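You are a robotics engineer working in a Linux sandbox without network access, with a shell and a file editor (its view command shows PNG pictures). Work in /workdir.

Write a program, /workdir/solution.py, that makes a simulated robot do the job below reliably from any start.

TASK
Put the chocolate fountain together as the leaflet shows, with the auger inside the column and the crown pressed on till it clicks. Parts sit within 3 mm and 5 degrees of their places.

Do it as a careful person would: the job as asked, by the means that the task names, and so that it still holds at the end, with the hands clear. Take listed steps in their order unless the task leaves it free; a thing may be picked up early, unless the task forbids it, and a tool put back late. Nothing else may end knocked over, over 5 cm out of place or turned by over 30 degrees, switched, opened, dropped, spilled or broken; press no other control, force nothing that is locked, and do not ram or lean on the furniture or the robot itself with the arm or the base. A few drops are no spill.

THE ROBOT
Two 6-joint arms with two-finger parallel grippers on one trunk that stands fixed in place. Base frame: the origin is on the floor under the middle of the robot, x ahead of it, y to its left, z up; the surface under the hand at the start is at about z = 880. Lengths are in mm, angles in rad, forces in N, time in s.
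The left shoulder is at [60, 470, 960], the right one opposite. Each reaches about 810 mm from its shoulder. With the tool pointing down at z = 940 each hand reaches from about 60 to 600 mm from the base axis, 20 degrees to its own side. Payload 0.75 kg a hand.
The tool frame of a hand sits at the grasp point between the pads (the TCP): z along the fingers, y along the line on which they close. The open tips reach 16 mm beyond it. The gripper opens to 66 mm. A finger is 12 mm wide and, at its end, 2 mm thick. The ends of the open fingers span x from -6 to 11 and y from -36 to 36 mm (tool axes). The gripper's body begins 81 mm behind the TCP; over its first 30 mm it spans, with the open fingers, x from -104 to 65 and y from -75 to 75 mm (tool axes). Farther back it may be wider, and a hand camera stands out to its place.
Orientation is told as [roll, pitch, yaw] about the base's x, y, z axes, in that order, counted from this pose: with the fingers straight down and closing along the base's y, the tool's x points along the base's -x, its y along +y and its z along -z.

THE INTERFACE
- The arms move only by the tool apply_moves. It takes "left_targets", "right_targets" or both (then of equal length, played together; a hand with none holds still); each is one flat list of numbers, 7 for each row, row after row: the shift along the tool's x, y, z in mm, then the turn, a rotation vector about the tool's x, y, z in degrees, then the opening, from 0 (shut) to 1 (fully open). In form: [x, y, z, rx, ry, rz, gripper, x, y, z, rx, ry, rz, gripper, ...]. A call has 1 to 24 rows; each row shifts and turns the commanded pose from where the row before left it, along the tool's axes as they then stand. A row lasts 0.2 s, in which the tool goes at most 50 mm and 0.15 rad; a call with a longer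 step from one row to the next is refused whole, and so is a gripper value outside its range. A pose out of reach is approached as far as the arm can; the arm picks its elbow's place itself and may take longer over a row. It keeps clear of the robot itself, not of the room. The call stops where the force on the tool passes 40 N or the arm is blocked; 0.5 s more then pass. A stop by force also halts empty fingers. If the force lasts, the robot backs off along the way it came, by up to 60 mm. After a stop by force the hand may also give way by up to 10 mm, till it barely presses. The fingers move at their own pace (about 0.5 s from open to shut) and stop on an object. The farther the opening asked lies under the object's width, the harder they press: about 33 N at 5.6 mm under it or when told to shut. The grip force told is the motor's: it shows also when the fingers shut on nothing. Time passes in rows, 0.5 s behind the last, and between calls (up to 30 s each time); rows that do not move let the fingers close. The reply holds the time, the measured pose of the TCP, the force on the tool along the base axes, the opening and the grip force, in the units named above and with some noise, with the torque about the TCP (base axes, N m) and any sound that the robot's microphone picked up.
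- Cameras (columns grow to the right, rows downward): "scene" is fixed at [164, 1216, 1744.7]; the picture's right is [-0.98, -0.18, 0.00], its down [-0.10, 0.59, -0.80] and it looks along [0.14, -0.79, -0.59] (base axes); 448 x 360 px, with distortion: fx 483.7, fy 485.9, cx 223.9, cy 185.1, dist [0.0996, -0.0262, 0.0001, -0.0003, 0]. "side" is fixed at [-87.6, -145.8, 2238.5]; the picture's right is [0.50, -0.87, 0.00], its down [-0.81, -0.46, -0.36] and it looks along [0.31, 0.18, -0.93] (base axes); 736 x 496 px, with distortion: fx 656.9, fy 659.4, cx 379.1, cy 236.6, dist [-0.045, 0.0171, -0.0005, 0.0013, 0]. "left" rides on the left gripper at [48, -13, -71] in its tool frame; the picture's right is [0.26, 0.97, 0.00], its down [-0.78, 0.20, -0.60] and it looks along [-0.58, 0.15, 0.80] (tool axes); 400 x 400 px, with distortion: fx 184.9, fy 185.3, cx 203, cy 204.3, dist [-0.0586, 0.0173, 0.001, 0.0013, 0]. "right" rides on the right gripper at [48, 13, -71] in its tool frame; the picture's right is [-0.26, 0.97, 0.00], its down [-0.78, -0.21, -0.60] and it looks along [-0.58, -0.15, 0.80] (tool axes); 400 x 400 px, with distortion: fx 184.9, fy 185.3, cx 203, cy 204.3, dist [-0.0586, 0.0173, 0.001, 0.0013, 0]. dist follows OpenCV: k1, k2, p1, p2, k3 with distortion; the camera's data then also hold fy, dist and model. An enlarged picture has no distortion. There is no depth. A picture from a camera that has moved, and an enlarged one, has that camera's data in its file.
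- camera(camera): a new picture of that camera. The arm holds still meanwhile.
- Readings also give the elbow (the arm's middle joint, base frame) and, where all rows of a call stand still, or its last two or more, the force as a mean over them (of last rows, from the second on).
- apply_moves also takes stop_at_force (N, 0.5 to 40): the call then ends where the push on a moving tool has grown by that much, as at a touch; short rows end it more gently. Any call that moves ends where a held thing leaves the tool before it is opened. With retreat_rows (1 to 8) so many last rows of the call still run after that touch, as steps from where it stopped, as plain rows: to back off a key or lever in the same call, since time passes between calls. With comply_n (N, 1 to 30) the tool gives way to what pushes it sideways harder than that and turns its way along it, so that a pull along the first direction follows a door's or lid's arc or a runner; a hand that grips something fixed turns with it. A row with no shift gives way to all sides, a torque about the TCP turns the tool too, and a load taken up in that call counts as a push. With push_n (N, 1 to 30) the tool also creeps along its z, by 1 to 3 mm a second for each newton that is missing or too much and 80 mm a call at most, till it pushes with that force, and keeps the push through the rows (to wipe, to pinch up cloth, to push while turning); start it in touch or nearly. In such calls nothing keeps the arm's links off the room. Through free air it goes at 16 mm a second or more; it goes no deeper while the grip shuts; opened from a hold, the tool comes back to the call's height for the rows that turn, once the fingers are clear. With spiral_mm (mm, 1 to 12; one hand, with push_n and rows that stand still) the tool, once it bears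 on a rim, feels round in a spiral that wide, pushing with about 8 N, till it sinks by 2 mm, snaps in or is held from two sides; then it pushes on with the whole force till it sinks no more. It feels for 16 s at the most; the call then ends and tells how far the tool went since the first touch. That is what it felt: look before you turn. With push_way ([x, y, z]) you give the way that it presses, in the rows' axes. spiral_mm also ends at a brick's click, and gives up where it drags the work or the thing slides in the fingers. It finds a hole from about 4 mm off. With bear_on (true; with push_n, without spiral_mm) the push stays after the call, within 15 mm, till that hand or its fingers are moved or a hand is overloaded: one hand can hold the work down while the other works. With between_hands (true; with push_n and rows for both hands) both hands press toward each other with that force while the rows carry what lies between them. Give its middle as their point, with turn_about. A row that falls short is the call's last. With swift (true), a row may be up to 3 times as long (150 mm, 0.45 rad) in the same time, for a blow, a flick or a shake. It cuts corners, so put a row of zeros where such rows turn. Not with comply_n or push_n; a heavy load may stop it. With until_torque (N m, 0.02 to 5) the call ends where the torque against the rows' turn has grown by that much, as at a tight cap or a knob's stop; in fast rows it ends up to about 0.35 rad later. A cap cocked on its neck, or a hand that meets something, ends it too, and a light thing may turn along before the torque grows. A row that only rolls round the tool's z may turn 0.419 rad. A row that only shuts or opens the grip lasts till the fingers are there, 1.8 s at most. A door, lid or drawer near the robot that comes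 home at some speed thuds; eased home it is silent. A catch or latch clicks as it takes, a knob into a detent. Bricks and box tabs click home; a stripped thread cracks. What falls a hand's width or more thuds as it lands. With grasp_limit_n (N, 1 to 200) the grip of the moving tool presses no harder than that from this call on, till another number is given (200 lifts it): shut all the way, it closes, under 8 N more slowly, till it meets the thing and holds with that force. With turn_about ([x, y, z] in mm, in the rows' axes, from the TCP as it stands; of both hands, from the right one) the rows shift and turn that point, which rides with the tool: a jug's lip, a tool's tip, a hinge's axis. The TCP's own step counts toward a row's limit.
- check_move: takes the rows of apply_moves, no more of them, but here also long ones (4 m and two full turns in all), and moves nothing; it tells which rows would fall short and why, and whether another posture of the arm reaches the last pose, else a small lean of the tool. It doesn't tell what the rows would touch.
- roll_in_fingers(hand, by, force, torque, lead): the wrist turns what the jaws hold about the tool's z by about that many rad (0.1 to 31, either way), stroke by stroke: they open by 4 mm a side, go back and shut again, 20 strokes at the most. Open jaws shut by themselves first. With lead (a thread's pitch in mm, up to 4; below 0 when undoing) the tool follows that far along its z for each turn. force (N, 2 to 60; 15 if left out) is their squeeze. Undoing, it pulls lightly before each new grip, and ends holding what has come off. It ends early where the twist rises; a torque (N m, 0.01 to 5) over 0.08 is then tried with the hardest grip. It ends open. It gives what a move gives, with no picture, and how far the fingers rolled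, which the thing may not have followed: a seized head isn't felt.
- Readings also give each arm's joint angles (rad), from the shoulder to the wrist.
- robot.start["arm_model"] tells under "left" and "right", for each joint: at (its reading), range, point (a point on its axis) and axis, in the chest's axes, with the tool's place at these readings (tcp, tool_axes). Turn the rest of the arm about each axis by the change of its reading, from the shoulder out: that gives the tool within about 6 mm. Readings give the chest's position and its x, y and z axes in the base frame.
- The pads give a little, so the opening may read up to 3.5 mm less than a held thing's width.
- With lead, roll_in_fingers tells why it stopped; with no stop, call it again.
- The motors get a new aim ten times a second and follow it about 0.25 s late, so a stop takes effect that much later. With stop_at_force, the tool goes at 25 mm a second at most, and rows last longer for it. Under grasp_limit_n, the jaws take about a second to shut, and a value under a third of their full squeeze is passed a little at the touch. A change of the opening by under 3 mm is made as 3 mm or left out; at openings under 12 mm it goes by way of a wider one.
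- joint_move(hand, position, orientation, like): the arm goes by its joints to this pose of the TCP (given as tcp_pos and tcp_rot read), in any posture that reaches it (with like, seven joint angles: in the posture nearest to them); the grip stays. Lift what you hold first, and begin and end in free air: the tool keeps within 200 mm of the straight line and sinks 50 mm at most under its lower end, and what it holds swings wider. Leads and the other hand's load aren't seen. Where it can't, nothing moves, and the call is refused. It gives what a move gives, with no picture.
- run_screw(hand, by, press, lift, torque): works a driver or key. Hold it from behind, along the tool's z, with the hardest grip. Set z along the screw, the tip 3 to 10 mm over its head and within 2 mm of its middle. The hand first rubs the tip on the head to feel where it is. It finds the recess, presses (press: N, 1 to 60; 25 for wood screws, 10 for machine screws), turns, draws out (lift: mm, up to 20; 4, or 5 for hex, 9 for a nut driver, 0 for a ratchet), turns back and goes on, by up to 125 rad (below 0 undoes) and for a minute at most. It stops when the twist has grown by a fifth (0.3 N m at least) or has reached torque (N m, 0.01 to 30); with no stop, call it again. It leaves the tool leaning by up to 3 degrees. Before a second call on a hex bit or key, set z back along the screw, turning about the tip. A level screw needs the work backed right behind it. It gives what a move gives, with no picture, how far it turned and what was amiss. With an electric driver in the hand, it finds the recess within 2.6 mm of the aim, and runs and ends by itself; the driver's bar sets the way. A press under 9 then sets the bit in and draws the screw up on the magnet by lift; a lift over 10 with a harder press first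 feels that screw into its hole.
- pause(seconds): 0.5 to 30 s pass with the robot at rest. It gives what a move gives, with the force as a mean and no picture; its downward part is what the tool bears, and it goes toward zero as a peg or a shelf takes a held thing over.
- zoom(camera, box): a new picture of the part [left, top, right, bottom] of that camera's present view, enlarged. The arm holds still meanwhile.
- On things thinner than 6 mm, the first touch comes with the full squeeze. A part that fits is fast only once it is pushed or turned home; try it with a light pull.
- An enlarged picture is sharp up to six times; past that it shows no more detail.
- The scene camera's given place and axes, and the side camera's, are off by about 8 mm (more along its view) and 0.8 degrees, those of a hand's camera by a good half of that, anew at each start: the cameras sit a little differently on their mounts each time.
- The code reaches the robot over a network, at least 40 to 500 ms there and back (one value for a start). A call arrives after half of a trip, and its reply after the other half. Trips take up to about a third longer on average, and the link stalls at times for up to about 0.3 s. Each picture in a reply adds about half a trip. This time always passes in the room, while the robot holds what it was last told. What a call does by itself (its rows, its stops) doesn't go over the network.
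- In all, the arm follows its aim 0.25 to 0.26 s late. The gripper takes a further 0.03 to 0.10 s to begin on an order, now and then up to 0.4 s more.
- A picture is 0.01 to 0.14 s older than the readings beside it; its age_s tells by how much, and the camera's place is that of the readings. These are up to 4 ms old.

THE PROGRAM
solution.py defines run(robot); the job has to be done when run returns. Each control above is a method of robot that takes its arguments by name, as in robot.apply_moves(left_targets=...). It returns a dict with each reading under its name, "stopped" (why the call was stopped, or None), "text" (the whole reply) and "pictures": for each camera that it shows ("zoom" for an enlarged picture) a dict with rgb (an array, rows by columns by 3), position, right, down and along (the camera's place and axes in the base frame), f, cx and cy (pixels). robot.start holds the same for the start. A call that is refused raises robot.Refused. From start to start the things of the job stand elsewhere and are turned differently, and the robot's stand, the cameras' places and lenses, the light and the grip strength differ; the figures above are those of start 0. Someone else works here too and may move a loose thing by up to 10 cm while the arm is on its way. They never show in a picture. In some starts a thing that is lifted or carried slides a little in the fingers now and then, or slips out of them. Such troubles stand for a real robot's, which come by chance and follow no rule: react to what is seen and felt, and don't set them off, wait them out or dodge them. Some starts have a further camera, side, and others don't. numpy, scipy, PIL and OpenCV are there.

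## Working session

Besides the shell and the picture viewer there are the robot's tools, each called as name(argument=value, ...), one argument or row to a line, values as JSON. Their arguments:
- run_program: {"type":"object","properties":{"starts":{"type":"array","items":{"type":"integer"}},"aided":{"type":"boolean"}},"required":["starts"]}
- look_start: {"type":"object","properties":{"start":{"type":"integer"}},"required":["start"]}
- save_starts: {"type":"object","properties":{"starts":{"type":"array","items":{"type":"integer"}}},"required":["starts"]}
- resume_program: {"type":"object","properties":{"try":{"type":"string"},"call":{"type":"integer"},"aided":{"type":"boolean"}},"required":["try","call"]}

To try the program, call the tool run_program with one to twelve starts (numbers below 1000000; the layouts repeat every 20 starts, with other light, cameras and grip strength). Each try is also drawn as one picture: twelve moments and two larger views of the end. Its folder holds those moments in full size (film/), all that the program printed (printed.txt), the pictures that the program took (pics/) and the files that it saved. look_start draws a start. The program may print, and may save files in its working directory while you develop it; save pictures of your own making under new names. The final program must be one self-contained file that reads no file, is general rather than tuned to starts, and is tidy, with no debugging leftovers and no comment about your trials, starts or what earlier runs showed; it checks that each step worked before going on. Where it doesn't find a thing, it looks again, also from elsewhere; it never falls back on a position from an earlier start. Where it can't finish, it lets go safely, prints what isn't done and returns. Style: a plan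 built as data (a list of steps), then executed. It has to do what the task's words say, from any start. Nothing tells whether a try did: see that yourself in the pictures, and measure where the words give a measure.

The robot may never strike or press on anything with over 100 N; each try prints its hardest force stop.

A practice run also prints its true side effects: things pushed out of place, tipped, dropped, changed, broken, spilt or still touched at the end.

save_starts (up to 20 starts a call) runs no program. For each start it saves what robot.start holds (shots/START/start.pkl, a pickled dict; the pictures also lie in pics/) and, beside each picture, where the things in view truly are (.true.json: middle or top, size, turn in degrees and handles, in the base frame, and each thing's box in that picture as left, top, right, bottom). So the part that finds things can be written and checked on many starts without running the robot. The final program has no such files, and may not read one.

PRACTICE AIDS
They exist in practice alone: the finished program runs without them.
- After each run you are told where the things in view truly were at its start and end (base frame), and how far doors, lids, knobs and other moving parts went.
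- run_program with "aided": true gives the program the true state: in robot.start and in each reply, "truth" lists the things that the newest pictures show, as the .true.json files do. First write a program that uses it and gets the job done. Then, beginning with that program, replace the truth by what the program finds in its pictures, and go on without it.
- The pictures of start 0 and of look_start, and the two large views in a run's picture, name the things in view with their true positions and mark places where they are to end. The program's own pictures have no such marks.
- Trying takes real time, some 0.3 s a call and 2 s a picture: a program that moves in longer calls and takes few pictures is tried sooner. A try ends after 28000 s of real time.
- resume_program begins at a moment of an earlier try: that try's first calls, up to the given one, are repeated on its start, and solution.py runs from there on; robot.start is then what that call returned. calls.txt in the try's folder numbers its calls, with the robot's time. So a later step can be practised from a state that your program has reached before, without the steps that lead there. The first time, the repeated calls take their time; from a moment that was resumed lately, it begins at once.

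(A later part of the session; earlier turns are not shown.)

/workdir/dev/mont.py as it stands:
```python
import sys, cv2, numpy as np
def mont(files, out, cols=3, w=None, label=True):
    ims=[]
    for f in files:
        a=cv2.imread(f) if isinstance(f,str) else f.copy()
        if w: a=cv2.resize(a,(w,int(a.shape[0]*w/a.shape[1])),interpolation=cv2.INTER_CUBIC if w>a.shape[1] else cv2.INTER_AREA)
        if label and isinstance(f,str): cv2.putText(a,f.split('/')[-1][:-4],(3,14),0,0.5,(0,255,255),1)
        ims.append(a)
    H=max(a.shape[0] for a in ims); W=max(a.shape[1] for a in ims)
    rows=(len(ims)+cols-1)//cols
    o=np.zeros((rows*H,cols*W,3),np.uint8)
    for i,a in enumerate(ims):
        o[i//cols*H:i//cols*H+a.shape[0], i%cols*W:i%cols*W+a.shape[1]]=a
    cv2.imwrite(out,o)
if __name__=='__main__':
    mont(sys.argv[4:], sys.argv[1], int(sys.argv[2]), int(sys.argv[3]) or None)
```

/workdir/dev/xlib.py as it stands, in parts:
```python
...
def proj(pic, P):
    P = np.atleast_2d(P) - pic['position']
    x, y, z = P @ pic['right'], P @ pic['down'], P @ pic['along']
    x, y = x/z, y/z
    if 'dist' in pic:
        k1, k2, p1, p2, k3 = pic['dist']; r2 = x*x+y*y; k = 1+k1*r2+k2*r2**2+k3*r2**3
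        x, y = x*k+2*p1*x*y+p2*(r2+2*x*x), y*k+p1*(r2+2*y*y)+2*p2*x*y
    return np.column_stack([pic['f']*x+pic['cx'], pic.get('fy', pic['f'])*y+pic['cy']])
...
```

View /workdir/dev/m.png

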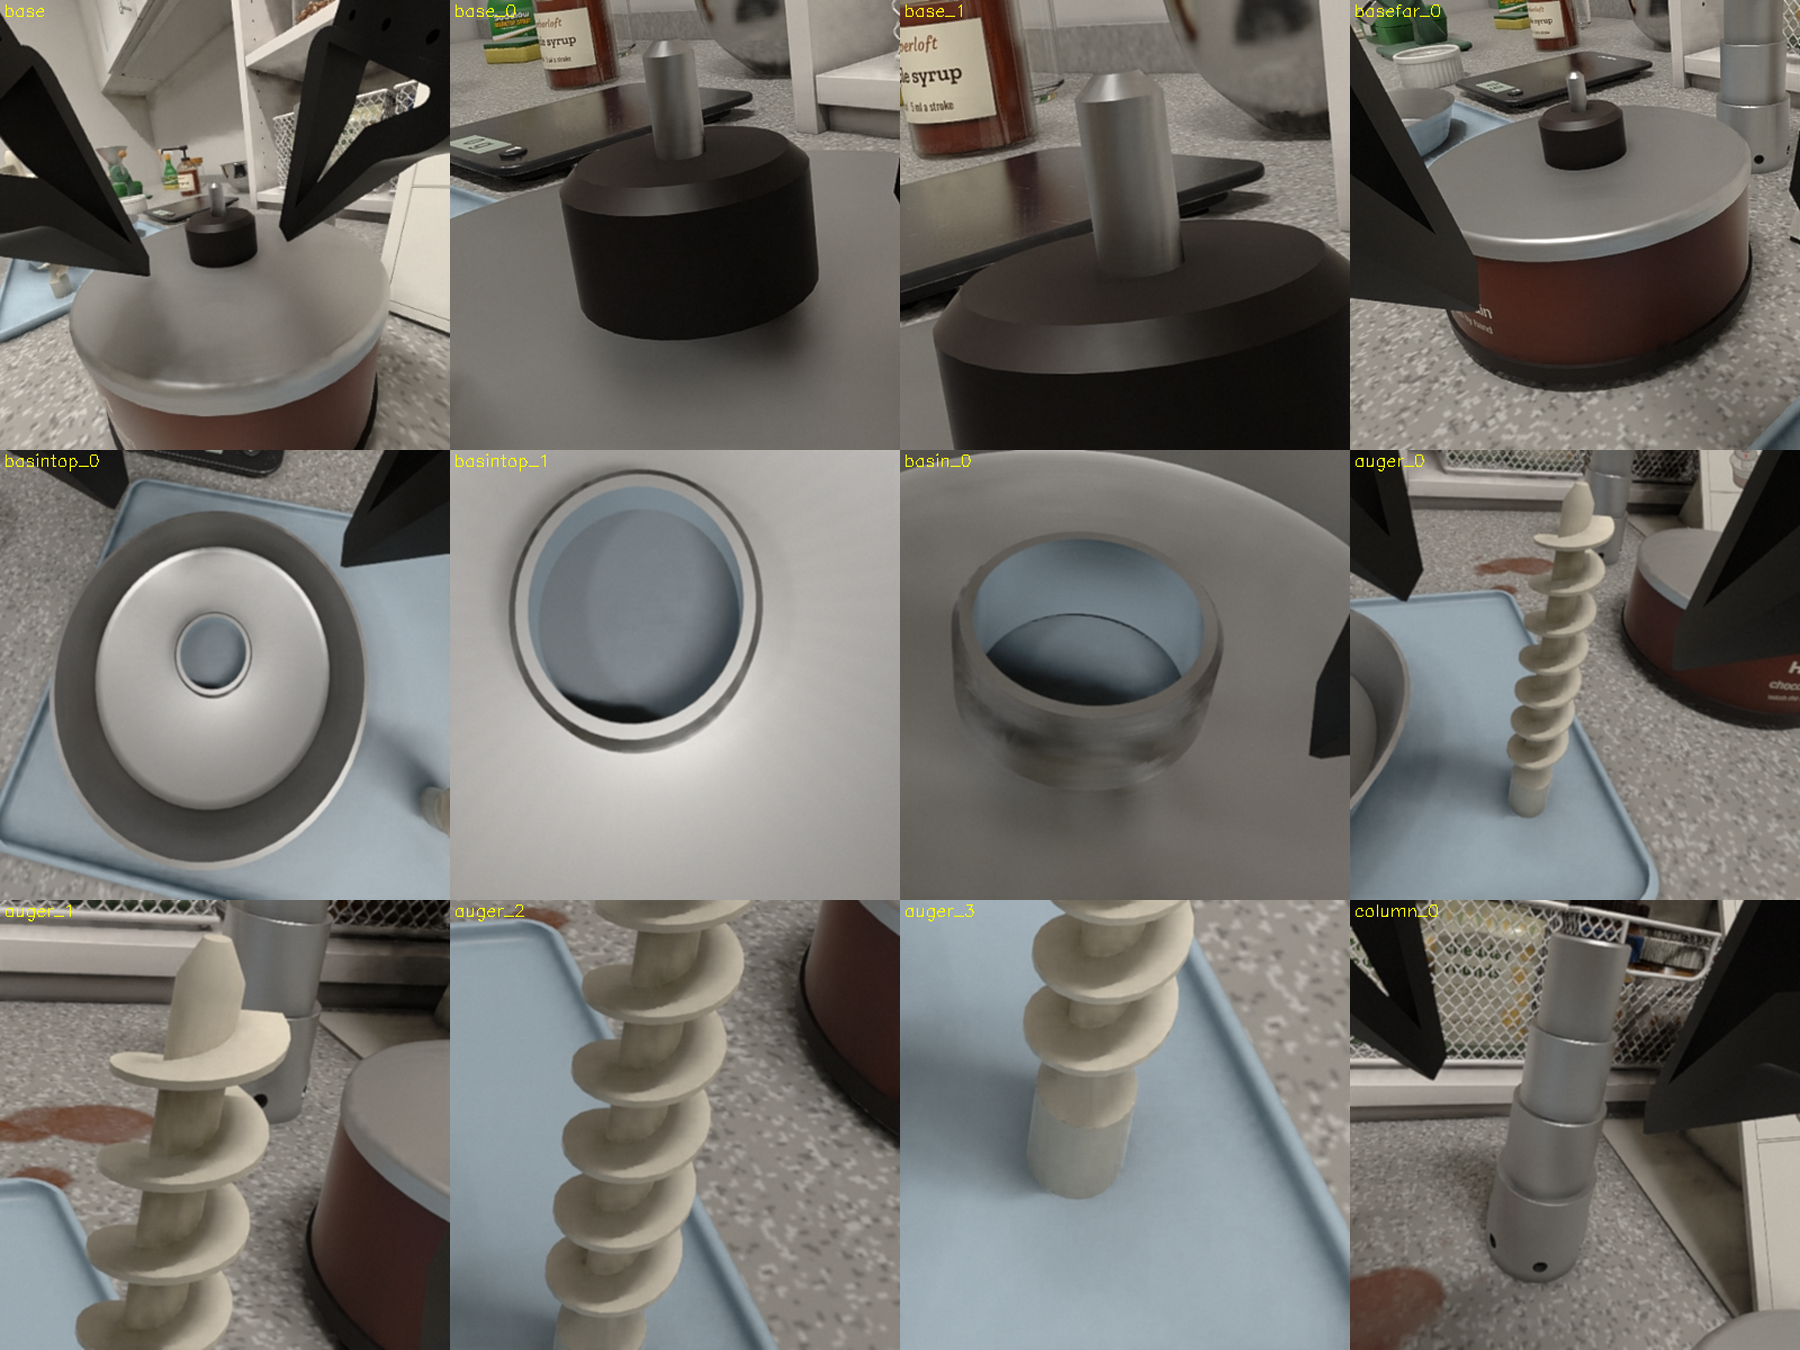

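View /workdir/dev/m2.png

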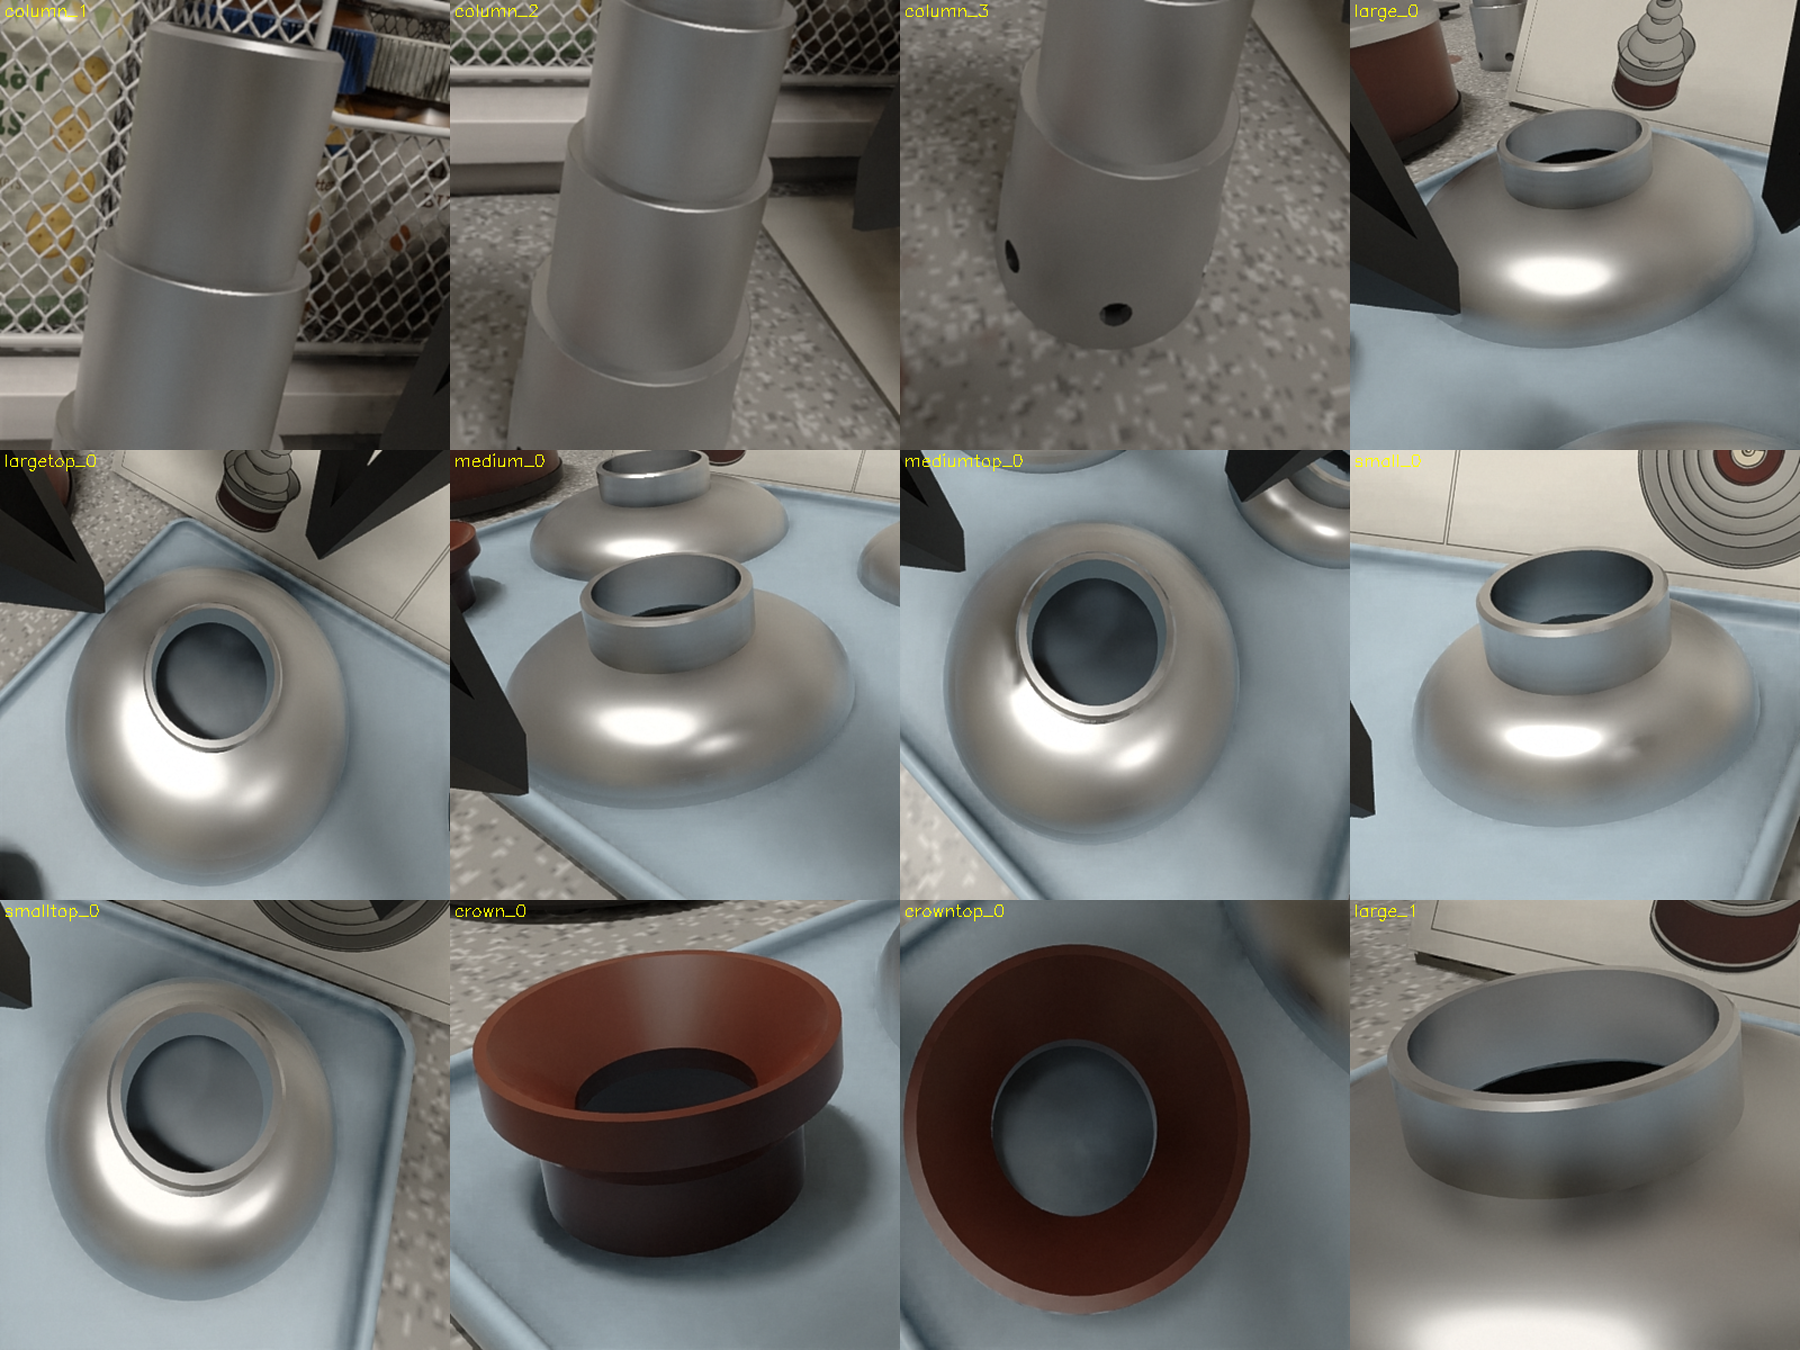

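```bash
cd /workdir; cat > dev/geo.py <<'EOF'
"""dev tool: measure profiles by edge fitting with free (r, z)."""
import numpy as np, cv2, pickle, sys
from scipy.spatial.transform import Rotation as Rot
from scipy.ndimage import map_coordinates, gaussian_filter
from scipy.optimize import least_squares
sys.path.insert(0,'/workdir/dev')
from xlib import proj
from mont import mont
np.set_printoptions(precision=2, suppress=True, linewidth=200)
def load(run, n): return pickle.load(open(f'/workdir/runs/{run}/{n}.pkl','rb'))
def ray(pic, uv):
    uv=np.atleast_2d(uv).astype(float)
    x=np.column_stack([(uv[:,0]-pic['cx'])/pic['f'],(uv[:,1]-pic['cy'])/pic.get('fy',pic['f'])])
    if 'dist' in pic: x=cv2.undistortPoints(x[:,None],np.eye(3),np.array(pic['dist']))[:,0]
    d=x[:,:1]*pic['right']+x[:,1:]*pic['down']+pic['along']
    return d/np.linalg.norm(d,axis=1)[:,None]
def blocked(P, C, prof, eps=0.25):
    d=C-P; L=np.linalg.norm(d,axis=1); d=d/L[:,None]
    out=np.zeros(len(P),bool)
    for (r0,z0),(r1,z1) in zip(prof[:-1],prof[1:]):
        with np.errstate(all='ignore'):
            if abs(z1-z0)<1e-3:
                t=(z0-P[:,2])/d[:,2]; r=np.hypot(P[:,0]+t*d[:,0],P[:,1]+t*d[:,1])
                out|=(t>eps)&(t<L)&(r>min(r0,r1))&(r<max(r0,r1))
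            else:
                k=(r1-r0)/(z1-z0); rr=r0+k*(P[:,2]-z0)
                a=d[:,0]**2+d[:,1]**2-(k*d[:,2])**2; b=P[:,0]*d[:,0]+P[:,1]*d[:,1]-rr*k*d[:,2]; c=P[:,0]**2+P[:,1]**2-rr**2
                q=np.sqrt(b*b-a*c)
                for t in ((-b+q)/a,(-b-q)/a):
                    z=P[:,2]+t*d[:,2]
                    out|=(t>eps)&(t<L)&(z>min(z0,z1))&(z<max(z0,z1))&(q>0.3)
    return out
def frame(x):
    return x[:3], Rot.from_rotvec([x[3],x[4],0]).as_matrix()
def points(prof, rings, sides, C, n=120):
    a=np.linspace(0,2*np.pi,n,endpoint=False); P=[];T=[];I=[]
    for i in rings:
        r,z=prof[i]; P.append(np.column_stack([r*np.cos(a),r*np.sin(a),np.full(n,z)])); T.append(np.column_stack([-np.sin(a),np.cos(a),0*a])); I+=[i]*n
    D=np.hypot(C[0],C[1]); az=np.arctan2(C[1],C[0])
    for i in sides:
        (r0,z0),(r1,z1)=prof[i],prof[i+1]; k=(r1-r0)/(z1-z0); c=np.clip((r0+k*(C[2]-z0))/D,-1,1)
        s=np.linspace(.12,.88,14)
        for sg in (1,-1):
            t=az+sg*np.arccos(c); r=r0+s*(r1-r0)
            P.append(np.column_stack([r*np.cos(t),r*np.sin(t),z0+s*(z1-z0)])); v=np.array([k*np.cos(t),k*np.sin(t),1]); T.append(np.tile(v/np.linalg.norm(v),(14,1))); I+=[100+i]*14
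    return np.vstack(P),np.vstack(T),np.array(I)
def model(pic,x,prof,rings,sides):
    o,R=frame(x); C=R.T@(pic['position']-o)
    P,T,I=points(prof,rings,sides,C)
    uv=proj(pic,P@R.T+o); t=proj(pic,(P+.01*T)@R.T+o)-uv; t/=np.linalg.norm(t,axis=1)[:,None]
    return uv,np.column_stack([-t[:,1],t[:,0]]),P,C,I
def edges(pic,uv,nrm,w):
    img=pic.setdefault('fl',gaussian_filter(pic['rgb'].astype(np.float32),(0.7,0.7,0)))
    s=np.arange(-w-1,w+1.01,.5); tan=np.column_stack([nrm[:,1],-nrm[:,0]])
    prof=0
    for k in (-3,-1.5,0,1.5,3):
        q=uv[:,None]+s[None,:,None]*nrm[:,None]+k*tan[:,None]
        prof=prof+cv2.remap(img,q[...,0].astype(np.float32),q[...,1].astype(np.float32),cv2.INTER_CUBIC,borderMode=cv2.BORDER_REPLICATE)/5
    g=np.linalg.norm(prof[:,2:]-prof[:,:-2],axis=2); s=s[1:-1]
    pk=np.zeros_like(g,bool); pk[:,1:-1]=(g[:,1:-1]>g[:,:-2])&(g[:,1:-1]>=g[:,2:])&(g[:,1:-1]>2.5)
    sc=np.where(pk,np.sqrt(np.minimum(g,25))*np.exp(-.5*(s/(.7*w))**2),0); j=np.clip(sc.argmax(1),1,len(s)-2); i=np.arange(len(j))
    a,b,c=g[i,j-1],g[i,j],g[i,j+1]
    off=s[j]+.25*(a-c)/np.minimum(a-2*b+c,-1e-6)
    return off, sc.max(1)>0
def fit(views,xs,par,free,build,rings,sides,ws=(10,6,4,3,2,2),free_from=0):
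    par=dict(par); xs=[np.array(x,float) for x in xs]
    for it,w in enumerate(ws):
        obs=[]; prof=build(par); fr=free if it>=free_from else []
        for vi,v in enumerate(views):
            for pic in v:
                uv,n,P,C,I=model(pic,xs[vi],prof,rings,sides); H,W=pic['rgb'].shape[:2]
                ok=~blocked(P,C,prof)&(uv>4).all(1)&(uv<[W-5,H-5]).all(1)
                off,good=edges(pic,np.clip(uv,-50,900),n,w); ok&=good
                obs.append((vi,pic,ok,(uv+off[:,None]*n)[ok],n[ok],I[ok]))
        def res(z):
            p=dict(par); p.update(zip(fr,z[5*len(xs):])); prof=build(p)
            return np.concatenate([((model(pic,z[5*vi:5*vi+5],prof,rings,sides)[0][ok]-e)*n).sum(1) for vi,pic,ok,e,n,I in obs]+[.3*(z[5*len(xs):]-[par[k] for k in fr])])
        z0=np.concatenate(xs+[[par[k] for k in fr]])
        r=least_squares(res,z0,loss='cauchy',f_scale=max(.3,w/6),x_scale='jac',max_nfev=15)
        xs=[r.x[5*i:5*i+5] for i in range(len(xs))]; par.update(zip(fr,r.x[5*len(xs):]))
    e=res(r.x); I=np.concatenate([o[5] for o in obs]); e=e[:len(I)]
    print('med res',np.median(abs(e)),{int(i):(int((I==i).sum()),round(float(np.median(abs(e[I==i]))),2)) for i in np.unique(I)})
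    print({k:round(float(v),2) for k,v in par.items()})
    for x in xs: print(x[:3],np.degrees(x[3:]))
    return xs,par
def draw(pic,x,prof,rings,sides,k=2):
    im=cv2.resize(pic['rgb'][:,:,::-1],None,fx=k,fy=k,interpolation=cv2.INTER_CUBIC)
    uv,n,P,C,I=model(pic,x,prof,rings,sides); ok=~blocked(P,C,prof)
    for p in uv[ok]:
        if abs(p).max()<2000: cv2.circle(im,tuple(int(v) for v in ((p+.5)*k-.5)*16),14,(0,255,0),-1,cv2.LINE_AA,4)
    return cv2.rotate(im,cv2.ROTATE_180) if pic['rgb'].shape[0]==400 else im
def search(pic,x,prof,rings,sides,span=25):
    """coarse search over the position in the camera's frame"""
    g=gaussian_filter(pic['rgb'].astype(np.float32),(1.5,1.5,0)); gy,gx=np.gradient(g,axis=(0,1)); H,W=g.shape[:2]
    best=(-1,None); x=np.array(x,float)
    for dz in np.linspace(-span/2,span/2,7):
      for tx in (-4,0,4):
        y=x.copy(); d=x[:3]+[0,0,prof[:,1].mean()]-pic['position']; D=np.linalg.norm(d); y[:3]+=d/D*dz; y[3:5]+=np.radians(tx)*pic['right'][:2]
        uv,n,P,C,I=model(pic,y,prof,rings,sides); ok=~blocked(P,C,prof); uv=uv[ok][::3]; n=n[ok][::3]
        m=span*pic['f']/D; sh=np.stack(np.meshgrid(np.arange(-m,m,2.5),np.arange(-m,m,2.5)),-1).reshape(-1,2)
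        q=np.rint(uv[None]+sh[:,None]).astype(int); ins=(q>=0).all(2)&(q<[W,H]).all(2); q=np.clip(q,0,[W-1,H-1])
        v=np.linalg.norm(gx[q[...,1],q[...,0]]*n[:,0,None]+gy[q[...,1],q[...,0]]*n[:,1,None],axis=2); t=np.linalg.norm(-gx[q[...,1],q[...,0]]*n[:,1,None]+gy[q[...,1],q[...,0]]*n[:,0,None],axis=2)
        s=(ins*(v-t)/(v+t+2)).mean(1); j=s.argmax()
        if s[j]>best[0]:
            c=y[:3]+[0,0,prof[:,1].mean()]; Z=(c-pic['position'])@pic['along']
            z=y.copy(); z[:3]+=Z/pic['f']*(sh[j,0]*pic['right']+sh[j,1]*pic['down']); best=(s[j],z)
    print('search',best[0],best[1]); return best[1]
EOF
cat > dev/g_base.py <<'EOF'
from geo import *
R='005_start0'
par=dict(rf=80,zf=7,rb=78,zp=64,rp=79,zt=72,cp=2,rB=19.5,zB=91,rB2=16.5,zB2=94,rpin=4,zpin=109,rpin2=2,H=112)
def build(p): return np.array([(0,0),(p['rf'],0),(p['rf'],p['zf']),(p['rb'],p['zf']),(p['rb'],p['zp']),(p['rp'],p['zp']),(p['rp'],p['zt']-p['cp']),(p['rp']-p['cp'],p['zt']),(p['rB'],p['zt']),(p['rB'],p['zB']),(p['rB2'],p['zB2']),(p['rpin'],p['zB2']),(p['rpin'],p['zpin']),(p['rpin2'],p['H']),(0,p['H'])])
rings=[1,2,5,7,8,9,10,11,12,13]; sides=[3,5,8,11]
V=[[load(R,n) for n in g] for g in (('base','base_0','base_1'),('basefar','basefar_0','basefar_1'))]+[[load('004_start0','l0')]]
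V=V[:2]
x0=[390,150,880,0,0]
xs=[search(v[0],x0,build(par),rings,sides) for v in V]
xs,_=fit([v[:1] for v in V],xs,par,[],build,rings,sides,ws=(6,4,3,2))
xs,par=fit(V,xs,par,[k for k in par if k not in('rf','H')],build,rings,sides,ws=(12,8,6,4,3,2,2))
mont([draw(p,x,build(par),rings,sides) for v,x in zip(V,xs) for p in v],'m.png',3,600)
EOF
cd dev; time python3 g_base.py
```

```text
search 0.25006907482927043 [391.   151.46 886.13   0.     0.  ]
search 0.3704105285968228 [390.5  152.52 884.92   0.     0.  ]
med res 0.36083166056912647 {1: (44, 1.05), 2: (56, 0.49), 5: (72, 0.31), 7: (184, 0.38), 8: (112, 0.16), 9: (132, 0.28), 10: (208, 0.16), 11: (92, 0.32), 12: (133, 0.83), 13: (239, 0.49), 103: (42, 0.53), 105: (56, 0.64), 108: (56, 0.24), 111: (56, 0.77)}
{'rf': 80.0, 'zf': 7.0, 'rb': 78.0, 'zp': 64.0, 'rp': 79.0, 'zt': 72.0, 'cp': 2.0, 'rB': 19.5, 'zB': 91.0, 'rB2': 16.5, 'zB2': 94.0, 'rpin': 4.0, 'zpin': 109.0, 'rpin2': 2.0, 'H': 112.0}
[388.34 152.64 885.82] [1.37 1.91]
[385.88 154.23 885.09] [1.4  2.17]
med res 0.29321126535201864 {1: (113, 0.5), 2: (103, 0.5), 5: (110, 0.25), 7: (309, 0.44), 8: (282, 0.13), 9: (375, 0.3), 10: (630, 0.3), 11: (293, 0.25), 12: (451, 0.43), 13: (711, 0.22), 103: (61, 0.39), 105: (70, 0.63), 108: (148, 0.2), 111: (164, 0.44)}
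{'rf': 80.0, 'zf': -0.11, 'rb': 78.47, 'zp': 63.41, 'rp': 79.42, 'zt': 71.87, 'cp': 1.9, 'rB': 20.01, 'zB': 90.98, 'rB2': 17.1, 'zB2': 94.08, 'rpin': 4.03, 'zpin': 110.16, 'rpin2': 0.0, 'H': 112.0}
[388.77 153.36 885.95] [1.44 1.83]
[386.52 155.92 885.27] [1.51 1.97]
real	0m13.721s
user	0m13.554s
sys	0m0.369s
```

View /workdir/dev/m.png

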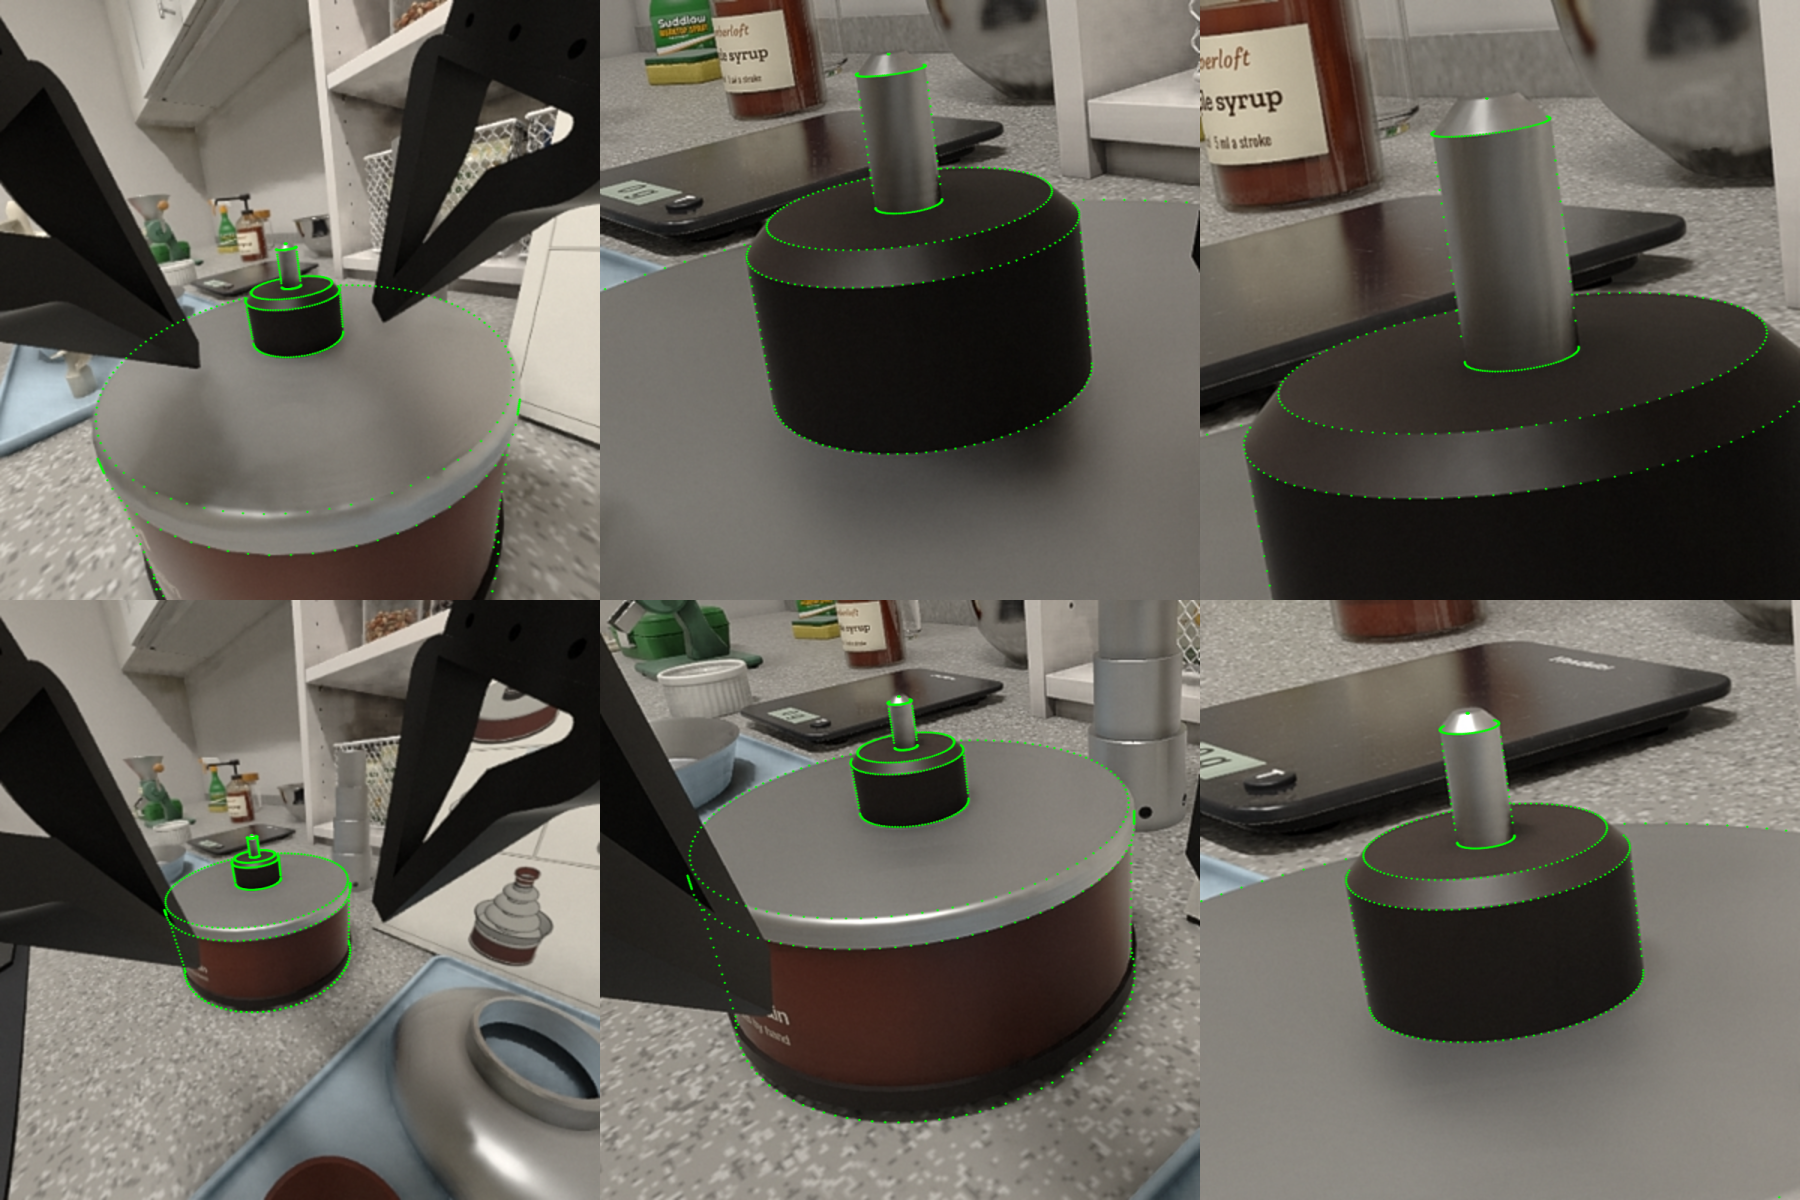

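```bash
cd /workdir/dev; cat > g_rest.py <<'EOF'
from geo import *
R='005_start0'
ims=[]
def do(name,groups,x0,par,fixed,build,rings,sides,show):
    print('==',name)
    V=[[load(R,n) for n in g] for g in groups]
    xs=[search(v[0],list(x0)+[0,0],build(par),rings,sides,span=16) for v in V]
    xs,_=fit([v[:1] for v in V],xs,par,[],build,rings,sides,ws=(5,4,3))
    xs,par=fit(V,xs,par,[k for k in par if k not in fixed],build,rings,sides,ws=(10,8,6,4,3,2,2))
    for a,b in show: ims.append(draw(V[a][b],xs[a],build(par),rings,sides))
which=sys.argv[1:]
if 'basin' in which:
  do('basin',[('basintop','basintop_0','basintop_1'),('basin','basin_0')],[345,473,885],
   dict(ri=21,ro=24.5,zc=18,rc=23,zh=20,zf=3,rw=76,R=91.5,Ri=89,H=36,Ho=36,z0=0.3),['R','Ho'],
   lambda p:np.array([(p['ri'],p['z0']),(p['rw']+2,0),(p['R'],p['Ho']-1),(p['Ri'],p['H']),(p['rw'],p['zf']),(p['ro'],p['zf']),(p['ro'],p['zc']),(p['rc'],p['zh']),(p['ri'],p['zh']),(p['ri'],p['z0'])]),
   [0,2,3,4,5,6,7,8],[5],[(0,1),(0,2),(1,1),(1,0)])
if 'column' in which:
  do('column',[('column','column_0','column_1','column_2','column_3')],[564,185,880],
   dict(r1=29,z1=46,r2=25,z2=88,r3=21,z3=128,r4=17.5,H=172,ri=15,c=1.0),['r1','H'],
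   lambda p:np.array([(p['ri'],0),(p['r1'],0),(p['r1'],p['z1']),(p['r2'],p['z1']),(p['r2'],p['z2']),(p['r3'],p['z2']),(p['r3'],p['z3']),(p['r4'],p['z3']),(p['r4'],p['H']-p['c']),(p['r4']-p['c'],p['H']),(p['ri'],p['H']),(p['ri'],0)]),
   [1,2,3,4,5,6,7,9],[1,3,5,7],[(0,1),(0,2),(0,3),(0,4)])
for n,c,Rr,H,ri in (('large',[402,-51],66,36,25.5),('medium',[304,-160],53,34,21.5),('small',[426,-199],41,32,18)):
  if n in which:
   do(n,[(n,n+'_0',n+'_1'),(n+'top',n+'top_0',n+'top_1')],c+[885],
   dict(R=Rr,H=H,ri=ri,ro=ri+3.5,rc=ri+2.5,zc=H-1,zd=H-15,zi=H-14),['R','H'],
   lambda p:np.array([(p['R']-1,0),(p['R'],0),(p['R']*.7+p['ro']*.3,p['zd']*.62),(p['ro'],p['zd']),(p['ro'],p['zc']),(p['rc'],p['H']),(p['ri'],p['H']),(p['ri'],p['zi']),(p['R']*.7+p['ro']*.3-1,p['zd']*.62-1),(p['R']-1,0)]),
   [1,3,4,5,6,7],[3],[(0,1),(0,2),(1,1),(1,2)])
if 'crown' in which:
  do('crown',[('crown','crown_0'),('crowntop','crowntop_0')],[285,-30,885],
   dict(R=28,H=28,Ri=26,ri=14.5,zi=17,zi2=14,ro=21,zo=15,zr=21,rs=18),['R','H','rs','zo'],
   lambda p:np.array([(p['rs'],0),(p['ro'],0),(p['ro'],p['zo']),(p['R'],p['zr']),(p['R'],p['H']),(p['Ri'],p['H']),(p['ri'],p['zi']),(p['ri'],p['zi2']),(p['rs'],p['zi2']),(p['rs'],0)]),
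   [1,3,4,5,6,7],[1,3],[(0,0),(0,1),(1,1),(1,0)])
mont(ims,'m.png',4,480)
EOF
time python3 g_rest.py basin column crown
```

```text
== basin
search 0.6305059301383265 [354.73 483.5  885.09  -0.02   0.07]
search 0.390823073519136 [353.39 480.84 884.69   0.     0.  ]
med res 0.5472036896369948 {0: (129, 1.12), 2: (206, 0.75), 3: (218, 0.41), 4: (226, 0.27), 5: (84, 0.53), 6: (201, 0.86), 7: (240, 0.4), 8: (240, 0.74), 105: (56, 0.39)}
{'ri': 21.0, 'ro': 24.5, 'zc': 18.0, 'rc': 23.0, 'zh': 20.0, 'zf': 3.0, 'rw': 76.0, 'R': 91.5, 'Ri': 89.0, 'H': 36.0, 'Ho': 36.0, 'z0': 0.3}
[355.83 484.55 880.66] [ 2.62 -0.94]
[352.68 480.12 884.24] [ 1.43 -1.5 ]
med res 0.273807190055322 {0: (309, 0.44), 2: (62, 0.13), 3: (337, 0.27), 4: (372, 0.21), 5: (188, 0.43), 6: (450, 0.42), 7: (572, 0.24), 8: (600, 0.22), 105: (140, 0.33)}
{'ri': 20.66, 'ro': 24.56, 'zc': 26.0, 'rc': 23.07, 'zh': 28.33, 'zf': 10.68, 'rw': 76.62, 'R': 91.5, 'Ri': 89.54, 'H': 43.22, 'Ho': 36.0, 'z0': 7.29}
[356.09 485.56 871.53] [ 1.88 -1.74]
[353.5  480.59 875.94] [ 1.32 -1.71]
== column
search 0.3038013044390046 [572.77 182.64 882.5    0.02   0.07]
med res 0.6907145903514842 {1: (54, 0.74), 2: (70, 0.71), 3: (51, 0.77), 4: (77, 1.48), 5: (56, 0.43), 6: (71, 0.84), 7: (55, 0.29), 9: (55, 0.12), 101: (27, 0.31), 103: (28, 1.22), 105: (24, 0.96), 107: (21, 0.62)}
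{'r1': 29.0, 'z1': 46.0, 'r2': 25.0, 'z2': 88.0, 'r3': 21.0, 'z3': 128.0, 'r4': 17.5, 'H': 172.0, 'ri': 15.0, 'c': 1.0}
[575.48 181.61 880.69] [1.32 3.13]
med res 0.5646971733199742 {1: (148, 0.45), 2: (254, 0.94), 3: (165, 0.48), 4: (214, 0.66), 5: (134, 1.26), 6: (246, 0.7), 7: (195, 0.21), 9: (157, 0.26), 101: (102, 0.52), 103: (101, 0.36), 105: (105, 0.54), 107: (79, 0.91)}
{'r1': 29.0, 'z1': 50.25, 'r2': 24.19, 'z2': 91.1, 'r3': 21.3, 'z3': 129.94, 'r4': 19.52, 'H': 172.0, 'ri': 15.0, 'c': 0.92}
[575.66 181.82 881.34] [1.05 0.54]
== crown
search 0.5501891120118398 [285.99 -22.64 885.85   0.     0.  ]
search 0.7351473534445944 [280.69 -25.68 885.25   0.     0.  ]
med res 0.3071305313626653 {1: (55, 0.17), 3: (78, 0.14), 4: (239, 0.17), 5: (240, 0.94), 6: (195, 0.31), 7: (133, 0.84), 101: (16, 0.78), 103: (56, 0.06)}
{'R': 28.0, 'H': 28.0, 'Ri': 26.0, 'ri': 14.5, 'zi': 17.0, 'zi2': 14.0, 'ro': 21.0, 'zo': 15.0, 'zr': 21.0, 'rs': 18.0}
[284.93 -24.58 887.12] [3.05 1.09]
[278.45 -25.07 886.63] [1.44 3.12]
med res 0.14940887100775896 {1: (108, 0.12), 3: (148, 0.16), 4: (472, 0.17), 5: (452, 0.16), 6: (370, 0.13), 7: (370, 0.13), 101: (32, 0.5), 103: (112, 0.12)}
{'R': 28.0, 'H': 28.0, 'Ri': 25.97, 'ri': 14.49, 'zi': 15.91, 'zi2': 15.91, 'ro': 21.29, 'zo': 15.0, 'zr': 19.94, 'rs': 18.0}
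[283.43 -26.75 889.05] [1.55 1.77]
[278.5  -24.68 886.92] [1.9 2.7]
real	0m17.481s
user	0m23.682s
sys	0m0.190s
```

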